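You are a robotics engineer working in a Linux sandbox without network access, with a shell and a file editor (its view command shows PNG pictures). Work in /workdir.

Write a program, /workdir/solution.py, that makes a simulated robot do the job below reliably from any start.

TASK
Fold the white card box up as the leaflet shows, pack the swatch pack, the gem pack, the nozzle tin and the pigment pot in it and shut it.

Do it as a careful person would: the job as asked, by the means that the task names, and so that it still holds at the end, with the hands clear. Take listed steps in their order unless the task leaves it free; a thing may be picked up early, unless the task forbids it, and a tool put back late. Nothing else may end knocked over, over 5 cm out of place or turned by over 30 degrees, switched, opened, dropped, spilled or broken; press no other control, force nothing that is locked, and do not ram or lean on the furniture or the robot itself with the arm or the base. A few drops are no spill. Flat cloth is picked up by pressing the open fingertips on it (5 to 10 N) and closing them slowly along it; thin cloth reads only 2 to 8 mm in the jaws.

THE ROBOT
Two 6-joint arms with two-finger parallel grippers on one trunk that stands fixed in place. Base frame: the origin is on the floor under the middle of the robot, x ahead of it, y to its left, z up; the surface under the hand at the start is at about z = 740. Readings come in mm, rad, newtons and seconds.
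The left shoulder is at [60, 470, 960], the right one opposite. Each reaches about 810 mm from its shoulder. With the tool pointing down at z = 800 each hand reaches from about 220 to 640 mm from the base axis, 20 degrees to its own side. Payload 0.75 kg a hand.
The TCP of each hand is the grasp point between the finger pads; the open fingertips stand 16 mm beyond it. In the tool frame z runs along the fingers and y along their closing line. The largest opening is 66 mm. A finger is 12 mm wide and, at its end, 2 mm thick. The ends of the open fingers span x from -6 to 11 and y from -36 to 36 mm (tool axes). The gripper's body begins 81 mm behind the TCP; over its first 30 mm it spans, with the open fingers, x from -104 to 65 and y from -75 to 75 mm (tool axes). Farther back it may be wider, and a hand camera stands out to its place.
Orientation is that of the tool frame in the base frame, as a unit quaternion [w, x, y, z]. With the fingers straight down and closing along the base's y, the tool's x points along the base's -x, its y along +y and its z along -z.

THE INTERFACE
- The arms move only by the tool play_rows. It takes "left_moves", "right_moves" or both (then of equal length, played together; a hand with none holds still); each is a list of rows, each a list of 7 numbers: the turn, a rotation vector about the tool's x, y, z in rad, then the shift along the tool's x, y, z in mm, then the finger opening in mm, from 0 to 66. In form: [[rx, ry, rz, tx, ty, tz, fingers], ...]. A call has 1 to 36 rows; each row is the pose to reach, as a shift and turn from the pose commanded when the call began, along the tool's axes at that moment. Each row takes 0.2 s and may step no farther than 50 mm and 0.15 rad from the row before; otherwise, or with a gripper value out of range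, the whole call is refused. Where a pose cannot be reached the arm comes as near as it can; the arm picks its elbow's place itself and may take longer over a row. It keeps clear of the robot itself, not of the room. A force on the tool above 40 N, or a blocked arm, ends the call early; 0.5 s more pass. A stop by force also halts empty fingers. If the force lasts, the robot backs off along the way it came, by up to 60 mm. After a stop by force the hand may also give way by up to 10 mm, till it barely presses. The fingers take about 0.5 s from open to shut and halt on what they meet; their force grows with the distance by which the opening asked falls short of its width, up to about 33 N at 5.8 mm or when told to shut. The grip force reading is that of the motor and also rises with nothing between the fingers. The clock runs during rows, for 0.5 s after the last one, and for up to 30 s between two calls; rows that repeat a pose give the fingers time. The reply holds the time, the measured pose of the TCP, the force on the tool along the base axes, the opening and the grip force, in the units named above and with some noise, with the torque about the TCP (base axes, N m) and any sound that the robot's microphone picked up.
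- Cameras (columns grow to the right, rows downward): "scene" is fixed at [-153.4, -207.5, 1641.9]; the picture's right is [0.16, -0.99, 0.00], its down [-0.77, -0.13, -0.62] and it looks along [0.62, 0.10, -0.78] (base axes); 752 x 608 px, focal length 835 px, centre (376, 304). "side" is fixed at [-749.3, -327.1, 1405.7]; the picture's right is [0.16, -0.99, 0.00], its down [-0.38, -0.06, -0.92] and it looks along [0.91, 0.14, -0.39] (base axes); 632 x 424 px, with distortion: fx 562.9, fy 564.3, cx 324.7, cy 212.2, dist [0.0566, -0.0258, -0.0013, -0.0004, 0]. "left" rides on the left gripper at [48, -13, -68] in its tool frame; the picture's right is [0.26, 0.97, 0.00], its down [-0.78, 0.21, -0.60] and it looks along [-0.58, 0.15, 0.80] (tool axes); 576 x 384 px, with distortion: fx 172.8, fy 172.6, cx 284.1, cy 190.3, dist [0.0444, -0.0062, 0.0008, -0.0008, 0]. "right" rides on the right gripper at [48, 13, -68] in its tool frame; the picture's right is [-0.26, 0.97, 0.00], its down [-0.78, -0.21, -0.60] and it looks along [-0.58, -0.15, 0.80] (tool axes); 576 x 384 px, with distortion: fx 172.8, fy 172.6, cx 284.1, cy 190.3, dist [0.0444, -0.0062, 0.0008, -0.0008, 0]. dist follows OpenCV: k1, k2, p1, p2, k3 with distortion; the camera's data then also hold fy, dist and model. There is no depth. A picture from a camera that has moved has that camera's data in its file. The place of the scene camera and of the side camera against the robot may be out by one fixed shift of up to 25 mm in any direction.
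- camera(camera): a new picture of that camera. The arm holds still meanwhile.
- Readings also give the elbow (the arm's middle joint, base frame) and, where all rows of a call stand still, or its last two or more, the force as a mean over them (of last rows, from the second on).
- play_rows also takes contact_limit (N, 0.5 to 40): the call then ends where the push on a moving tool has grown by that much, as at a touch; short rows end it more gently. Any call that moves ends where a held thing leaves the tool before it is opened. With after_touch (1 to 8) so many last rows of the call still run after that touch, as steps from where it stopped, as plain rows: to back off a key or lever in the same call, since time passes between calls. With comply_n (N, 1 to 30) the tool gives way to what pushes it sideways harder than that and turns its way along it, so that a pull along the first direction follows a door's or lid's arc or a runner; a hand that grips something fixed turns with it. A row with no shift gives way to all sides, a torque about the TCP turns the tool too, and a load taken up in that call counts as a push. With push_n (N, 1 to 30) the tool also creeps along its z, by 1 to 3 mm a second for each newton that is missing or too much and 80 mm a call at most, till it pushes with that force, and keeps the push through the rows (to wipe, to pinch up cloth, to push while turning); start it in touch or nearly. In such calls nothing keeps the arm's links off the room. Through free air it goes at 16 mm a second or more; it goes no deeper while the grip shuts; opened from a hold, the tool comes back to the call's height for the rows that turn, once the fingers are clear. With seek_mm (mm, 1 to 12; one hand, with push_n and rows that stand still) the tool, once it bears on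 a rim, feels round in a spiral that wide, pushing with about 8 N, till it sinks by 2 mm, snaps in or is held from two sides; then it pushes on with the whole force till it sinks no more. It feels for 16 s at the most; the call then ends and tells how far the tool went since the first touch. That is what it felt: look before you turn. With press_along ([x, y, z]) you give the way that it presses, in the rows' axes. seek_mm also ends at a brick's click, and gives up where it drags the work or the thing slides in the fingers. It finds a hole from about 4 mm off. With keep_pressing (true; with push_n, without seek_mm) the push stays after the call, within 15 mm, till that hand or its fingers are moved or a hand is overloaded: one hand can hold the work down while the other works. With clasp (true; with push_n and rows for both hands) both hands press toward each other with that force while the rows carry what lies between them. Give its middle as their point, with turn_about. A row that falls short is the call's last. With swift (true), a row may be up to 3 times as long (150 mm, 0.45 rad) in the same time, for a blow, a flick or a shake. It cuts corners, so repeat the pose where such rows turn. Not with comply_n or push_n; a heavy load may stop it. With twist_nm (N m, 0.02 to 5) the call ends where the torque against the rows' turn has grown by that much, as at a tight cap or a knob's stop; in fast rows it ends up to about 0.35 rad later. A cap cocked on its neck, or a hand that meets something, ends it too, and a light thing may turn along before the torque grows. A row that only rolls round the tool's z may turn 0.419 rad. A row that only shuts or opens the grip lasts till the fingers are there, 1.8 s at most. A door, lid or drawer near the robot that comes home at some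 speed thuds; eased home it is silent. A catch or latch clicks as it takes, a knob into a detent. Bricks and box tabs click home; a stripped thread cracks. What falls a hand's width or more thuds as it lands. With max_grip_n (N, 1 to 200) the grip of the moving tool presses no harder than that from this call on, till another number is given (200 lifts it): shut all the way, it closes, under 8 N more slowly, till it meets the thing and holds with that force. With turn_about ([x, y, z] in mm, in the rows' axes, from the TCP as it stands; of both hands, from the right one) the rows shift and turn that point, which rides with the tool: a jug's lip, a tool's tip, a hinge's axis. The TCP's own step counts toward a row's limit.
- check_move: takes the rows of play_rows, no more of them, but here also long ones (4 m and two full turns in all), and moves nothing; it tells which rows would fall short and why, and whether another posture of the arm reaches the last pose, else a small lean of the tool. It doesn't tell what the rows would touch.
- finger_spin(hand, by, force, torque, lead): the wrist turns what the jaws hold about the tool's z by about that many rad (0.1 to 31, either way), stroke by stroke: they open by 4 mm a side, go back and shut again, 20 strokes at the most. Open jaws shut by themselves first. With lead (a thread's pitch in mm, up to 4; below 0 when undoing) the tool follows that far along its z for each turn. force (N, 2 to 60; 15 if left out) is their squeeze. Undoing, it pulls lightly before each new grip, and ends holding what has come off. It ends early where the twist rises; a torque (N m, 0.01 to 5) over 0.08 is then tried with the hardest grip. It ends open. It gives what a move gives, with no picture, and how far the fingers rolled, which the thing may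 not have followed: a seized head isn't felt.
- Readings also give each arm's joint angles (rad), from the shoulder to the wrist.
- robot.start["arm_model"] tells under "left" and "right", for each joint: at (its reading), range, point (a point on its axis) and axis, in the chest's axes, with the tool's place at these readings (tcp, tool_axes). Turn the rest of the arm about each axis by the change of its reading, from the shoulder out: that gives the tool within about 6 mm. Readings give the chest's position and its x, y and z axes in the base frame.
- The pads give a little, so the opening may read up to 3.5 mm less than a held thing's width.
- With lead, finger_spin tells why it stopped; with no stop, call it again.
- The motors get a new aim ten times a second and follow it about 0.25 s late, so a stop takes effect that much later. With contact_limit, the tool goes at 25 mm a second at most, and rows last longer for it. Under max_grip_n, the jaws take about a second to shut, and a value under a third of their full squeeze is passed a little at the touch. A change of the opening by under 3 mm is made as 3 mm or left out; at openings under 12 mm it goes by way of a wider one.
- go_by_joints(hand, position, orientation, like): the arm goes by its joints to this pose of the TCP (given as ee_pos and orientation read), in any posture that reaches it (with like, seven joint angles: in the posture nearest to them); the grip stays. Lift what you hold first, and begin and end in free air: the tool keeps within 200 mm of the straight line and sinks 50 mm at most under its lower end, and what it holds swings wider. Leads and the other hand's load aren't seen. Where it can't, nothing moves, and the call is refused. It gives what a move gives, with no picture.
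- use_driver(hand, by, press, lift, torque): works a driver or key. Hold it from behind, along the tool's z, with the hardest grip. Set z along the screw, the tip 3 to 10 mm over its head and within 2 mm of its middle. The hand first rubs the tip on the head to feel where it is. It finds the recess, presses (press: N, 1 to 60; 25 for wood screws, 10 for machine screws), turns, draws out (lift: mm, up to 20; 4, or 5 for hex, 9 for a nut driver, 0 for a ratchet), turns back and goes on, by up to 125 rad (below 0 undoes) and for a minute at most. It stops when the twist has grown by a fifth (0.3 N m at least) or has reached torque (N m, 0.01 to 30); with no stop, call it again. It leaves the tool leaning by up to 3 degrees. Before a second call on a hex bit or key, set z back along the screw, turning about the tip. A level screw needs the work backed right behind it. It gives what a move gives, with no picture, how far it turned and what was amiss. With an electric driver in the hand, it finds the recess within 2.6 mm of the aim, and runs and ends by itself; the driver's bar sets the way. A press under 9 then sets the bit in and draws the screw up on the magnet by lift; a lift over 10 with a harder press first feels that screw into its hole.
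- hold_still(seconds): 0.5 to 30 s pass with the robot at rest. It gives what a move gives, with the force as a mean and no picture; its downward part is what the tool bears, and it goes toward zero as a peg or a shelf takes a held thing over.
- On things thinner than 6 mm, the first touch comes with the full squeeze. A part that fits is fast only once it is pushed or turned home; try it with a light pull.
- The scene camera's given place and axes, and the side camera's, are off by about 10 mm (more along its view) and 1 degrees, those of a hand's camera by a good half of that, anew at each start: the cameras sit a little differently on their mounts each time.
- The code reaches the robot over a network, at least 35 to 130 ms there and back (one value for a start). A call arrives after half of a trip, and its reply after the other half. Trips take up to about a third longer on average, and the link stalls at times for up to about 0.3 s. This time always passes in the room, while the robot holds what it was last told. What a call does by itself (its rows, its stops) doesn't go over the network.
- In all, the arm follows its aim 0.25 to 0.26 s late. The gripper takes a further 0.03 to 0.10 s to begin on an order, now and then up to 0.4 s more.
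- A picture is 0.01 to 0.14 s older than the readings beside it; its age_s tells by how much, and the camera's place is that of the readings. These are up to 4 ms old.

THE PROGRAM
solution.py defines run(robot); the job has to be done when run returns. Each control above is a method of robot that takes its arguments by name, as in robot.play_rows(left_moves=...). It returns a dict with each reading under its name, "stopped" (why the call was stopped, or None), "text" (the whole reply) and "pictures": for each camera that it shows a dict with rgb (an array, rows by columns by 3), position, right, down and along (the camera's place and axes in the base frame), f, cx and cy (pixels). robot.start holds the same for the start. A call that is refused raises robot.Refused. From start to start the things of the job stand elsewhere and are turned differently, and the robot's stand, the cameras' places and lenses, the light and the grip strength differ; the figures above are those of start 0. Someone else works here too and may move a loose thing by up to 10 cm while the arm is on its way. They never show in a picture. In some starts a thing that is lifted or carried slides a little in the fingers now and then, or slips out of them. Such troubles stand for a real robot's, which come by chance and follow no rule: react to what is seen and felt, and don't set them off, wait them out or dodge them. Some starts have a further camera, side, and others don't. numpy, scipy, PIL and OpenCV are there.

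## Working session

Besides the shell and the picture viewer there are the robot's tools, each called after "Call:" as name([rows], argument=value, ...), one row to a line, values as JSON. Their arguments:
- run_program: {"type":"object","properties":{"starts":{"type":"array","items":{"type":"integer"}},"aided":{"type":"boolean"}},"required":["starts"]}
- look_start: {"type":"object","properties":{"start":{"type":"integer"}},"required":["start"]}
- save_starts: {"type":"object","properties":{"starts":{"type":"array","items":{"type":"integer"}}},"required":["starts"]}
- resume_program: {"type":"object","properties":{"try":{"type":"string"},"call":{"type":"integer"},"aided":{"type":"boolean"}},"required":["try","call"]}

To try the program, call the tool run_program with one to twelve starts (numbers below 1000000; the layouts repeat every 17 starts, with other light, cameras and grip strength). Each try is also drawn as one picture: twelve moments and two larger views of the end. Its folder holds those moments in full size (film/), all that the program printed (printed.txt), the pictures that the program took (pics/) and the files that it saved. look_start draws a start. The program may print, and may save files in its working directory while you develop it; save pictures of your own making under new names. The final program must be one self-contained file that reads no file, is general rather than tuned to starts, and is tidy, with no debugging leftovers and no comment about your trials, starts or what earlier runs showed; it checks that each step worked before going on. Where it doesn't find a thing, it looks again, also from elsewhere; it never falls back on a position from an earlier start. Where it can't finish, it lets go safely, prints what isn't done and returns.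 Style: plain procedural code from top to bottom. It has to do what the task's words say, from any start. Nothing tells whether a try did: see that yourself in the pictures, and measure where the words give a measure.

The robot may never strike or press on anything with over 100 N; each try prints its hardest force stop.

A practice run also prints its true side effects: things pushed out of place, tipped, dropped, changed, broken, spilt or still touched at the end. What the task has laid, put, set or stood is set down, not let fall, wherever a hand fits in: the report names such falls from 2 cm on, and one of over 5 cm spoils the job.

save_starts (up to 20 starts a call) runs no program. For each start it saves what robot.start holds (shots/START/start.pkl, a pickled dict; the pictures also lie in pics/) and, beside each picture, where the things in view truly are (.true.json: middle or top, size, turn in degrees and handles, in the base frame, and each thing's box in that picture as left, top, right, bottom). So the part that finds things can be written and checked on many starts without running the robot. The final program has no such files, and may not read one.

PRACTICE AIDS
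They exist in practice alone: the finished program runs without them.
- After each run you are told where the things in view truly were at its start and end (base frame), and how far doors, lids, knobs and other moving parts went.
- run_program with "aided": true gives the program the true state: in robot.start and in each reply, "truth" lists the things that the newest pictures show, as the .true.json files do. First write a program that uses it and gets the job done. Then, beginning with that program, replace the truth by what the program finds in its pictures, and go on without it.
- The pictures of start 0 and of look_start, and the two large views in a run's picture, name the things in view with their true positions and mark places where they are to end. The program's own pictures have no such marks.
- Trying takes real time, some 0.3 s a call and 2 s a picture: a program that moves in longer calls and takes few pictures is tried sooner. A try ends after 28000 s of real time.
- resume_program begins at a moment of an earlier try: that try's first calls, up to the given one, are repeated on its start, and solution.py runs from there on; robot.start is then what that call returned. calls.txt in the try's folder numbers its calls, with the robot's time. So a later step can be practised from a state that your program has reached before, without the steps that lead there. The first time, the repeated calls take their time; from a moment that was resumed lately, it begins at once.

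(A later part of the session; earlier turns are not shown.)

```bash
cd /workdir && wc -l src/*.py && cat mk.sh && cat src/expA.py
```

```text
   97 src/box.py
  185 src/ctl.py
  101 src/dev.py
    1 src/expA.py
    1 src/expB.py
  141 src/find.py
  388 src/fold.py
   95 src/job.py
  155 src/kin.py
  110 src/look.py
  248 src/plan.py
  130 src/see.py
  315 src/task.py
  101 src/vis.py
 2068 total
#!/bin/bash
cd /workdir; cat src/{kin,ctl,box,vis,see,find,plan,look,task,fold,job}.py ${1:+src/dev.py} $1 > solution.py; python3 -m py_compile solution.py
def run(robot): harness(robot,steps)
```

```bash
cd /workdir && ./mk.sh src/expA.py && echo ok
```

```text
ok
```

Call:
run_program(starts=[1,8,12,20,39,26], aided=true)

```text
start 1: the program ran to its end; ended at 1845 s after 900 calls; force stops 0; side effects: none; picture: runs/071_start1/film.png
truly, at the start (base frame, mm): white card box middle [295.0, -124.0, 741.0], turned 122.0 degrees; swatch pack middle [549.0, 33.0, 750.0], turned -81.0 degrees; white card box inside top [294.0, -125.0, 743.0], turned 122.0 degrees; gem pack middle [694.0, 204.0, 750.0], turned -44.0 degrees; nozzle tin middle [624.0, 91.0, 750.0], turned 75.0 degrees; pigment pot middle [484.0, 101.0, 751.0], turned -91.0 degrees; white card box front wall middle [383.0, -69.0, 741.0], turned to -0.0 degrees (shut 90.0, open 0.0); white card box left side middle [356.0, -220.0, 741.0], turned to -0.0 degrees (shut 90.0, open 0.0); white card box wall top middle [408.0, -53.0, 741.0], turned to -0.0 degrees (shut 90.0, open 0.0); white card box left front ear middle [442.0, -165.0, 741.0], turned to -0.0 degrees (shut 90.0, open 0.0); white card box back wall middle [208.0, -179.0, 741.0], turned to -0.0 degrees (shut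 90.0, open 0.0); white card box right side middle [235.0, -28.0, 741.0], turned to -0.0 degrees (shut 90.0, open 0.0); white card box inner wall middle [433.0, -38.0, 741.0], turned to -0.0 degrees (shut 90.0, open 0.0); white card box left back ear middle [269.0, -274.0, 741.0], turned to 0.0 degrees (shut 90.0, open 0.0); white card box right front ear middle [322.0, 26.0, 741.0], turned to -0.0 degrees (shut 90.0, open 0.0); white card box right back ear middle [148.0, -83.0, 741.0], turned to 0.0 degrees (shut 90.0, open 0.0)
truly, at the end (base frame, mm): white card box middle [405.0, 25.0, 741.0], turned 169.0 degrees; swatch pack middle [366.0, 1.0, 753.0], turned -100.0 degrees; white card box inside top [405.0, 24.0, 743.0], turned 169.0 degrees; gem pack middle [432.0, -12.0, 753.0], turned -100.0 degrees; nozzle tin middle [441.0, 47.0, 753.0], turned -179.0 degrees; pigment pot middle [381.0, 64.0, 754.0], turned -48.0 degrees; box leaflet middle [564.0, -345.0, 873.0], turned -142.0 degrees; white card box wall top middle [419.0, 98.0, 795.0], turned to 90.5 degrees (shut 90.0, open 0.0); white card box right front ear middle [363.0, 108.0, 768.0], turned to 89.6 degrees (shut 90.0, open 0.0); white card box front wall middle [420.0, 101.0, 768.0], turned to 89.5 degrees (shut 90.0, open 0.0); white card box inner wall middle [418.0, 94.0, 768.0], turned to 88.7 degrees (shut 90.0, open 0.0); white card box lid flap middle [417.0, 89.0, 770.0], turned to 86.5 degrees (shut 90.0, open 0.0)
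truly, parts that move: white card box front wall turns from 90 (shut) to 0 (open) degrees: -0 at the start, -0.1 to 96.1 on the way, 89.5 at the end; white card box left side turns from 90 (shut) to 0 (open) degrees: -0 at the start, -0 to 141.6 on the way, 89.4 at the end; white card box wall top turns from 90 (shut) to 0 (open) degrees: -0 at the start, -0 to 91.1 on the way, 90.5 at the end; white card box left front ear turns from 90 (shut) to 0 (open) degrees: -0 at the start, -11 to 163.1 on the way, 89.6 at the end; white card box back wall turns from 90 (shut) to 0 (open) degrees: -0 at the start, -0.2 to 90.5 on the way, 87.5 at the end; white card box right side turns from 90 (shut) to 0 (open) degrees: -0 at the start, -0 to 140.2 on the way, 89.4 at the end; white card box inner wall turns from 90 (shut) to 0 (open) degrees: -0 at the start, -0 to 123.4 on the way, 88.7 at the end; white card box left back ear turns from 90 (shut) to 0 (open) degrees: 0 at the start, -11.2 to 158.3 on the way, 89.4 at the end
op=86/90 in=93/89 W+=103/88 flap=69/86
== 8 call 899 t 1843

start 8: the program ran to its end; ended at 1519 s after 781 calls; force stops 1, the hardest at 40 N; side effects: none; picture: runs/071_start8/film.png
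truly, at the start (base frame, mm): white card box middle [451.0, -26.0, 741.0], turned -178.0 degrees; swatch pack middle [340.0, 253.0, 750.0], turned -175.0 degrees; white card box inside top [451.0, -28.0, 743.0], turned -178.0 degrees; gem pack middle [545.0, 210.0, 750.0], turned -103.0 degrees; nozzle tin middle [527.0, 305.0, 750.0], turned 120.0 degrees; pigment pot middle [620.0, 288.0, 751.0], turned -149.0 degrees; white card box right side middle [338.0, -31.0, 741.0], turned to -0.0 degrees (shut 90.0, open 0.0); white card box right back ear middle [343.0, -133.0, 741.0], turned to 0.0 degrees (shut 90.0, open 0.0); white card box right front ear middle [334.0, 72.0, 741.0], turned to -0.0 degrees (shut 90.0, open 0.0); white card box back wall middle [456.0, -129.0, 741.0], turned to -0.0 degrees (shut 90.0, open 0.0); white card box front wall middle [447.0, 77.0, 741.0], turned to -0.0 degrees (shut 90.0, open 0.0); white card box wall top middle [446.0, 107.0, 741.0], turned to -0.0 degrees (shut 90.0, open 0.0); white card box inner wall middle [445.0, 137.0, 741.0], turned to -0.0 degrees (shut 90.0, open 0.0); white card box right lid wing middle [358.0, -234.0, 741.0], turned to 0.0 degrees (shut 90.0, open 0.0); white card box left side middle [564.0, -21.0, 741.0], turned to -0.0 degrees (shut 90.0, open 0.0); white card box lid middle [460.0, -227.0, 741.0], turned to 0.0 degrees (shut 90.0, open 0.0)
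truly, at the end (base frame, mm): white card box middle [389.0, 4.0, 741.0], turned 178.0 degrees; swatch pack middle [355.0, -21.0, 753.0], turned -91.0 degrees; white card box inside top [388.0, 3.0, 743.0], turned 178.0 degrees; gem pack middle [419.0, -27.0, 753.0], turned -92.0 degrees; nozzle tin middle [422.0, 34.0, 753.0], turned -177.0 degrees; pigment pot middle [358.0, 44.0, 754.0], turned -13.0 degrees; white card box wall top middle [391.0, 78.0, 795.0], turned to 87.5 degrees (shut 90.0, open 0.0); white card box right front ear middle [333.0, 79.0, 768.0], turned to 89.6 degrees (shut 90.0, open 0.0); white card box front wall middle [391.0, 81.0, 768.0], turned to 89.5 degrees (shut 90.0, open 0.0); white card box right back ear middle [329.0, -67.0, 768.0], turned to 89.5 degrees (shut 90.0, open 0.0); white card box back wall middle [386.0, -73.0, 768.0], turned to 87.7 degrees (shut 90.0, open 0.0); white card box inner wall middle [391.0, 74.0, 769.0], turned to 91.7 degrees (shut 90.0, open 0.0); white card box lid flap middle [390.0, 69.0, 769.0], turned to 86.1 degrees (shut 90.0, open 0.0)
truly, parts that move: white card box right side turns from 90 (shut) to 0 (open) degrees: -0 at the start, -0 to 142.7 on the way, 89.5 at the end; white card box right back ear turns from 90 (shut) to 0 (open) degrees: 0 at the start, -17.7 to 153.8 on the way, 89.5 at the end; white card box right front ear turns from 90 (shut) to 0 (open) degrees: -0 at the start, -17.7 to 153.3 on the way, 89.6 at the end; white card box back wall turns from 90 (shut) to 0 (open) degrees: -0 at the start, -0.5 to 90.5 on the way, 87.7 at the end; white card box front wall turns from 90 (shut) to 0 (open) degrees: -0 at the start, -0.1 to 91.3 on the way, 89.5 at the end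; white card box wall top turns from 90 (shut) to 0 (open) degrees: -0 at the start, -0 to 87.9 on the way, 87.5 at the end; white card box inner wall turns from 90 (shut) to 0 (open) degrees: -0 at the start, -0 to 123.3 on the way, 91.7 at the end; white card box right lid wing turns from 90 (shut) to 0 (open) degrees: 0 at the start, 0 to 154.4 on the way, 88.5 at the end
r -3,-2,-0 B-=85/90 bw=87/88 lid=87/94
== 8 call 780 t 1517

start 12: the program ran to its end; ended at 322 s after 158 calls; force stops 0; side effects: none; picture: runs/071_start12/film.png
truly, at the start (base frame, mm): white card box middle [286.0, -304.0, 741.0], turned 118.0 degrees; swatch pack middle [359.0, -69.0, 750.0], turned -8.0 degrees; white card box inside top [285.0, -305.0, 743.0], turned 118.0 degrees; gem pack middle [521.0, -199.0, 750.0], turned -26.0 degrees; nozzle tin middle [476.0, 36.0, 750.0], turned 62.0 degrees; pigment pot middle [424.0, 100.0, 751.0], turned -35.0 degrees; box leaflet middle [501.0, -502.0, 873.0], turned -149.0 degrees; white card box left front ear middle [429.0, -357.0, 741.0], turned to -0.0 degrees (shut 90.0, open 0.0); white card box left side middle [338.0, -404.0, 741.0], turned to -0.0 degrees (shut 90.0, open 0.0); white card box front wall middle [378.0, -256.0, 741.0], turned to -0.0 degrees (shut 90.0, open 0.0); white card box wall top middle [404.0, -242.0, 741.0], turned to -0.0 degrees (shut 90.0, open 0.0); white card box inner wall middle [430.0, -229.0, 741.0], turned to -0.0 degrees (shut 90.0, open 0.0); white card box left back ear middle [247.0, -451.0, 741.0], turned to 0.0 degrees (shut 90.0, open 0.0); white card box back wall middle [195.0, -352.0, 741.0], turned to -0.0 degrees (shut 90.0, open 0.0); white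 card box right front ear middle [325.0, -156.0, 741.0], turned to -0.0 degrees (shut 90.0, open 0.0); white card box right side middle [234.0, -204.0, 741.0], turned to -0.0 degrees (shut 90.0, open 0.0)
truly, at the end (base frame, mm): white card box middle [360.0, -152.0, 742.0], turned 128.0 degrees; swatch pack middle [639.0, -220.0, 750.0], turned 23.0 degrees; white card box inside top [359.0, -153.0, 743.0], turned 128.0 degrees; gem pack middle [306.0, -799.0, 750.0], turned 38.0 degrees; nozzle tin middle [515.0, 262.0, 750.0], turned 168.0 degrees; pigment pot middle [466.0, 164.0, 751.0], turned -25.0 degrees; white card box front wall middle [441.0, -88.0, 742.0], turned to -0.0 degrees (shut 90.0, open 0.0); white card box wall top middle [464.0, -69.0, 742.0], turned to 0.1 degrees (shut 90.0, open 0.0); white card box right side middle [290.0, -64.0, 742.0], turned to 0.0 degrees (shut 90.0, open 0.0); white card box left side middle [430.0, -241.0, 742.0], turned to 0.0 degrees (shut 90.0, open 0.0); white card box right front ear middle [370.0, 0.0, 742.0], turned to 0.0 degrees (shut 90.0, open 0.0); white card box inner wall middle [487.0, -51.0, 742.0], turned to -0.0 degrees (shut 90.0, open 0.0); white card box left front ear middle [510.0, -177.0, 742.0], turned to 0.0 degrees (shut 90.0, open 0.0); white card box back wall middle [279.0, -216.0, 741.0], turned to 0.0 degrees (shut 90.0, open 0.0); white card box right back ear middle [209.0, -128.0, 742.0], turned to 0.0 degrees (shut 90.0, open 0.0); white card box left back ear middle [350.0, -304.0, 742.0], turned to 0.0 degrees (shut 90.0, open 0.0)
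truly, parts that move: white card box left front ear turns from 90 (shut) to 0 (open) degrees: -0 at the start, -0 to -0 on the way, 0 at the end; white card box left side turns from 90 (shut) to 0 (open) degrees: -0 at the start, -0 to -0 on the way, 0 at the end; white card box front wall turns from 90 (shut) to 0 (open) degrees: -0 at the start, -0 to -0 on the way, -0 at the end; white card box wall top turns from 90 (shut) to 0 (open) degrees: -0 at the start, -0 to 0.1 on the way, 0.1 at the end; white card box inner wall turns from 90 (shut) to 0 (open) degrees: -0 at the start, -0 to -0 on the way, -0 at the end; white card box left back ear turns from 90 (shut) to 0 (open) degrees: 0 at the start, 0 to 0 on the way, 0 at the end; white card box back wall turns from 90 (shut) to 0 (open) degrees: -0 at the start, -0 to -0 on the way, 0 at the end; white card box right front ear turns from 90 (shut) to 0 (open) degrees: -0 at the start, -0 to -0 on the way, 0 at the end
ank:1900 < steps:2039 < harness:2058
== fail call 158 t 322

start 20: the program ran to its end; ended at 1176 s after 557 calls; force stops 0; side effects: swatch pack was let fall 4 cm into its place; picture: runs/071_start20/film.png
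truly, at the start (base frame, mm): white card box middle [378.0, -55.0, 741.0], turned 147.0 degrees; swatch pack middle [516.0, 157.0, 750.0], turned 5.0 degrees; white card box inside top [377.0, -57.0, 743.0], turned 147.0 degrees; gem pack middle [369.0, 270.0, 750.0], turned 121.0 degrees; nozzle tin middle [338.0, 360.0, 750.0], turned 124.0 degrees; pigment pot middle [506.0, 284.0, 751.0], turned -110.0 degrees; white card box right side middle [282.0, 6.0, 741.0], turned to -0.0 degrees (shut 90.0, open 0.0); white card box right back ear middle [227.0, -81.0, 741.0], turned to 0.0 degrees (shut 90.0, open 0.0); white card box back wall middle [322.0, -142.0, 741.0], turned to -0.0 degrees (shut 90.0, open 0.0); white card box right front ear middle [338.0, 92.0, 741.0], turned to -0.0 degrees (shut 90.0, open 0.0); white card box right lid wing middle [181.0, -173.0, 741.0], turned to 0.0 degrees (shut 90.0, open 0.0); white card box front wall middle [433.0, 32.0, 741.0], turned to -0.0 degrees (shut 90.0, open 0.0); white card box lid middle [269.0, -225.0, 741.0], turned to -0.0 degrees (shut 90.0, open 0.0); white card box wall top middle [449.0, 57.0, 741.0], turned to -0.0 degrees (shut 90.0, open 0.0); white card box left side middle [473.0, -116.0, 741.0], turned to -0.0 degrees (shut 90.0, open 0.0); white card box left back ear middle [418.0, -203.0, 741.0], turned to 0.0 degrees (shut 90.0, open 0.0)
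truly, at the end (base frame, mm): white card box middle [398.0, -16.0, 742.0], turned 174.0 degrees; swatch pack middle [559.0, 273.0, 750.0], turned 44.0 degrees; white card box inside top [398.0, -18.0, 743.0], turned 174.0 degrees; gem pack middle [369.0, 270.0, 750.0], turned 121.0 degrees; nozzle tin middle [338.0, 360.0, 750.0], turned 124.0 degrees; pigment pot middle [506.0, 284.0, 751.0], turned -110.0 degrees; white card box left back ear middle [449.0, -100.0, 769.0], turned to 79.6 degrees (shut 90.0, open 0.0); white card box left lid wing middle [480.0, -230.0, 742.0], turned to 0.0 degrees (shut 90.0, open 0.0); white card box lid middle [378.0, -216.0, 741.0], turned to 0.0 degrees (shut 90.0, open 0.0); white card box back wall middle [388.0, -119.0, 742.0], turned to -0.0 degrees (shut 90.0, open 0.0); white card box right back ear middle [333.0, -87.0, 769.0], turned to 83.0 degrees (shut 90.0, open 0.0); white card box left side middle [485.0, -25.0, 768.0], turned to 88.4 degrees (shut 90.0, open 0.0); white card box lid flap middle [369.0, -309.0, 742.0], turned to 0.2 degrees (shut 90.0, open 0.0); white card box right lid wing middle [276.0, -209.0, 742.0], turned to 0.0 degrees (shut 90.0, open 0.0); white card box wall top middle [406.0, 57.0, 796.0], turned to 69.6 degrees (shut 90.0, open 0.0); white card box right side middle [311.0, -7.0, 768.0], turned to 88.3 degrees (shut 90.0, open 0.0)
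truly, parts that move: white card box right side turns from 90 (shut) to 0 (open) degrees: -0 at the start, -0 to 139.8 on the way, 88.3 at the end; white card box right back ear turns from 90 (shut) to 0 (open) degrees: 0 at the start, -10.6 to 146.5 on the way, 83 at the end; white card box back wall turns from 90 (shut) to 0 (open) degrees: -0 at the start, -1.1 to 1.2 on the way, -0 at the end; white card box right front ear turns from 90 (shut) to 0 (open) degrees: -0 at the start, -10.6 to 153.6 on the way, 89.6 at the end; white card box right lid wing turns from 90 (shut) to 0 (open) degrees: 0 at the start, 0 to 0 on the way, 0 at the end; white card box front wall turns from 90 (shut) to 0 (open) degrees: -0 at the start, -0.1 to 92.2 on the way, 89.9 at the end; white card box lid turns from 90 (shut) to 0 (open) degrees: -0 at the start, -0.1 to -0 on the way, 0 at the end; white card box wall top turns from 90 (shut) to 0 (open) degrees: -0 at the start, -1.2 to 75.1 on the way, 69.6 at the end
nt:1923 < steps:2039 < harness:2058
== fail call 557 t 1176

start 39: the program ran to its end; ended at 1723 s after 885 calls; force stops 0; side effects: none; picture: runs/071_start39/film.png
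truly, at the start (base frame, mm): white card box middle [487.0, -49.0, 741.0], turned -165.0 degrees; swatch pack middle [616.0, 344.0, 750.0], turned 20.0 degrees; white card box inside top [487.0, -51.0, 743.0], turned -165.0 degrees; gem pack middle [427.0, 211.0, 750.0], turned -109.0 degrees; nozzle tin middle [299.0, 229.0, 750.0], turned -21.0 degrees; pigment pot middle [395.0, 324.0, 751.0], turned -162.0 degrees; white card box right side middle [378.0, -79.0, 741.0], turned to -0.0 degrees (shut 90.0, open 0.0); white card box right front ear middle [351.0, 20.0, 741.0], turned to -0.0 degrees (shut 90.0, open 0.0); white card box right back ear middle [404.0, -178.0, 741.0], turned to 0.0 degrees (shut 90.0, open 0.0); white card box front wall middle [460.0, 50.0, 741.0], turned to -0.0 degrees (shut 90.0, open 0.0); white card box wall top middle [452.0, 79.0, 741.0], turned to -0.0 degrees (shut 90.0, open 0.0); white card box inner wall middle [445.0, 108.0, 741.0], turned to -0.0 degrees (shut 90.0, open 0.0); white card box back wall middle [514.0, -149.0, 741.0], turned to -0.0 degrees (shut 90.0, open 0.0); white card box right lid wing middle [441.0, -273.0, 741.0], turned to 0.0 degrees (shut 90.0, open 0.0); white card box left side middle [596.0, -20.0, 741.0], turned to -0.0 degrees (shut 90.0, open 0.0); white card box lid middle [539.0, -244.0, 741.0], turned to 0.0 degrees (shut 90.0, open 0.0)
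truly, at the end (base frame, mm): white card box middle [414.0, 8.0, 741.0], turned 178.0 degrees; swatch pack middle [379.0, -18.0, 753.0], turned -92.0 degrees; white card box inside top [414.0, 7.0, 743.0], turned 178.0 degrees; gem pack middle [447.0, -29.0, 753.0], turned -94.0 degrees; nozzle tin middle [447.0, 36.0, 753.0], turned 59.0 degrees; pigment pot middle [383.0, 44.0, 754.0], turned -58.0 degrees; white card box wall top middle [416.0, 82.0, 795.0], turned to 87.5 degrees (shut 90.0, open 0.0); white card box right front ear middle [359.0, 84.0, 768.0], turned to 89.6 degrees (shut 90.0, open 0.0); white card box front wall middle [417.0, 85.0, 768.0], turned to 89.5 degrees (shut 90.0, open 0.0); white card box inner wall middle [416.0, 78.0, 769.0], turned to 91.7 degrees (shut 90.0, open 0.0); white card box lid flap middle [416.0, 74.0, 770.0], turned to 86.5 degrees (shut 90.0, open 0.0); white card box right back ear middle [355.0, -63.0, 768.0], turned to 89.5 degrees (shut 90.0, open 0.0)
truly, parts that move: white card box right side turns from 90 (shut) to 0 (open) degrees: -0 at the start, -0 to 143.5 on the way, 89.5 at the end; white card box right front ear turns from 90 (shut) to 0 (open) degrees: -0 at the start, -19.9 to 157.1 on the way, 89.6 at the end; white card box right back ear turns from 90 (shut) to 0 (open) degrees: 0 at the start, -19.8 to 158.1 on the way, 89.5 at the end; white card box front wall turns from 90 (shut) to 0 (open) degrees: -0 at the start, -0.1 to 95.2 on the way, 89.5 at the end; white card box wall top turns from 90 (shut) to 0 (open) degrees: -0 at the start, -0 to 87.7 on the way, 87.5 at the end; white card box inner wall turns from 90 (shut) to 0 (open) degrees: -0 at the start, -0 to 119.7 on the way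, 91.7 at the end; white card box back wall turns from 90 (shut) to 0 (open) degrees: -0 at the start, -0.1 to 90.5 on the way, 87.5 at the end; white card box right lid wing turns from 90 (shut) to 0 (open) degrees: 0 at the start, 0 to 155.2 on the way, 89.2 at the end
r -2,1,1 B+=79/90 lid=89/93 flap=69/86
== 8 call 884 t 1718

start 26: the program ran to its end; ended at 1548 s after 790 calls; force stops 0; side effects: none; picture: runs/071_start26/film.png
truly, at the start (base frame, mm): white card box middle [320.0, -31.0, 741.0], turned -149.0 degrees; swatch pack middle [471.0, 224.0, 750.0], turned -151.0 degrees; white card box inside top [321.0, -32.0, 743.0], turned -149.0 degrees; gem pack middle [252.0, 303.0, 750.0], turned 40.0 degrees; nozzle tin middle [441.0, 326.0, 750.0], turned 110.0 degrees; pigment pot middle [501.0, 134.0, 751.0], turned -10.0 degrees; white card box front wall middle [266.0, 58.0, 741.0], turned to -0.0 degrees (shut 90.0, open 0.0); white card box right side middle [223.0, -90.0, 741.0], turned to -0.0 degrees (shut 90.0, open 0.0); white card box wall top middle [250.0, 83.0, 741.0], turned to -0.0 degrees (shut 90.0, open 0.0); white card box right front ear middle [170.0, -2.0, 741.0], turned to -0.0 degrees (shut 90.0, open 0.0); white card box back wall middle [374.0, -119.0, 741.0], turned to -0.0 degrees (shut 90.0, open 0.0); white card box left side middle [416.0, 28.0, 741.0], turned to -0.0 degrees (shut 90.0, open 0.0); white card box inner wall middle [235.0, 108.0, 741.0], turned to -0.0 degrees (shut 90.0, open 0.0); white card box right back ear middle [277.0, -177.0, 741.0], turned to 0.0 degrees (shut 90.0, open 0.0); white card box left front ear middle [363.0, 116.0, 741.0], turned to -0.0 degrees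 (shut 90.0, open 0.0); white card box left back ear middle [470.0, -59.0, 741.0], turned to 0.0 degrees (shut 90.0, open 0.0)
truly, at the end (base frame, mm): white card box middle [394.0, -4.0, 741.0], turned 176.0 degrees; swatch pack middle [356.0, -30.0, 753.0], turned -94.0 degrees; white card box inside top [394.0, -6.0, 743.0], turned 176.0 degrees; gem pack middle [425.0, -41.0, 753.0], turned 86.0 degrees; nozzle tin middle [429.0, 24.0, 753.0], turned -145.0 degrees; pigment pot middle [364.0, 31.0, 754.0], turned 3.0 degrees; white card box wall top middle [399.0, 69.0, 795.0], turned to 85.0 degrees (shut 90.0, open 0.0); white card box right front ear middle [342.0, 73.0, 768.0], turned to 89.6 degrees (shut 90.0, open 0.0); white card box right back ear middle [332.0, -74.0, 768.0], turned to 89.6 degrees (shut 90.0, open 0.0); white card box front wall middle [399.0, 72.0, 768.0], turned to 89.5 degrees (shut 90.0, open 0.0); white card box back wall middle [389.0, -81.0, 768.0], turned to 89.5 degrees (shut 90.0, open 0.0); white card box inner wall middle [399.0, 65.0, 769.0], turned to 94.2 degrees (shut 90.0, open 0.0); white card box lid flap middle [399.0, 61.0, 769.0], turned to 88.4 degrees (shut 90.0, open 0.0)
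truly, parts that move: white card box front wall turns from 90 (shut) to 0 (open) degrees: -0 at the start, -0.1 to 94.1 on the way, 89.5 at the end; white card box right side turns from 90 (shut) to 0 (open) degrees: -0 at the start, -0 to 143.3 on the way, 89.4 at the end; white card box wall top turns from 90 (shut) to 0 (open) degrees: -0 at the start, -0.1 to 86.8 on the way, 85 at the end; white card box right front ear turns from 90 (shut) to 0 (open) degrees: -0 at the start, -19.1 to 152.9 on the way, 89.6 at the end; white card box back wall turns from 90 (shut) to 0 (open) degrees: -0 at the start, -0.1 to 90.5 on the way, 89.5 at the end; white card box left side turns from 90 (shut) to 0 (open) degrees: -0 at the start, -0 to 139.5 on the way, 89.2 at the end; white card box inner wall turns from 90 (shut) to 0 (open) degrees: -0 at the start, -0 to 125.9 on the way, 94.2 at the end; white card box right back ear turns from 90 (shut) to 0 (open) degrees: 0 at the start, -19.1 to 150.2 on the way, 89.6 at the end
rr 0,-0,1 B+=79/90 W+=97/88 flap=79/88
== 8 call 789 t 1544
```

```bash
cd /workdir; cat runs/071_start12/out.txt | cut -c1-600 | head -80; echo; cat runs/071_start12/printed.txt | tail -5 | cut -c1-800
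```

```text
  [2] overview 
    views l0/0 l121/128 l0/0 r216/395 r253/346 r100/101 | res 0.1,0.8,1.2 err 6,-6,-1 z740.3
    views l114/116 l113/227 l117/180 r114/134 r125/136 r326/424 | res 0.3,0.3,1.7,0.8,0.4,0.6,1.3,0.4 err 4,-4,-1 z740.6
    items swa 5,-5:0 gem 6,-6:-1 noz 7,-6 pig 9,-6 | leaflet 457,-429,741 walls 3
== 1 call 33 t 96
  [33] slide_leg 
  [33] carry_item swatch pack
    hover l ['7,-6:0'] to 500,182,741
Trying again: the swatch pack is not in the jaws
    look[49] n1 292,-309,27 err 6,-5,-1 
  [49] carry_item swatch pack
    hover r ['7,-5:0'] to 644,-226,741
  [63] carry_item gem pack
    hover r ['7,-6:0'] to 308,-802,741
  [77] carry_item nozzle tin
    hover l ['8,-7'] to 524,254,741
  [95] carry_item pigment pot
    hover l ['9,-5'] to 476,158,741
  [128] overview 
    look[142] n9 366,-157,-142 err 6,-5,-180 
  [142] slide_leg 
  [142] carry_item swatch pack
Trying again: no posture fits to carry the swatch pack
    look[145] n1 366,-155,-142 err 6,-3,-180 
  [145] carry_item swatch pack
Trying again: no posture fits to carry the swatch pack
    look[148] n1 366,-156,-142 err 6,-4,-180 
  [148] carry_item swatch pack
Trying again: no posture fits to carry the swatch pack
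    look[151] n1 366,-156,-142 err 6,-4,-180 
  [151] carry_item swatch pack
Trying again: no posture fits to carry the swatch pack
    look[154] n1 366,-155,-142 err 6,-3,-180 
  [154] carry_item swatch pack
Trying again: no posture fits to carry the swatch pack
    look[157] n1 366,-156,-142 err 6,-4,-180 
FAIL Stuck('the swatch pack lies in the way') persist:1482 < clear_way:1323 < slide_leg:1411 < attempt:1465 < persist:1479 < slide:1431 < centre_blank:1900 < steps:2039 < harness:2058
== fail call 158 t 322

ank:1900 < steps:2039 < harness:2058
== fail call 158 t 322
```

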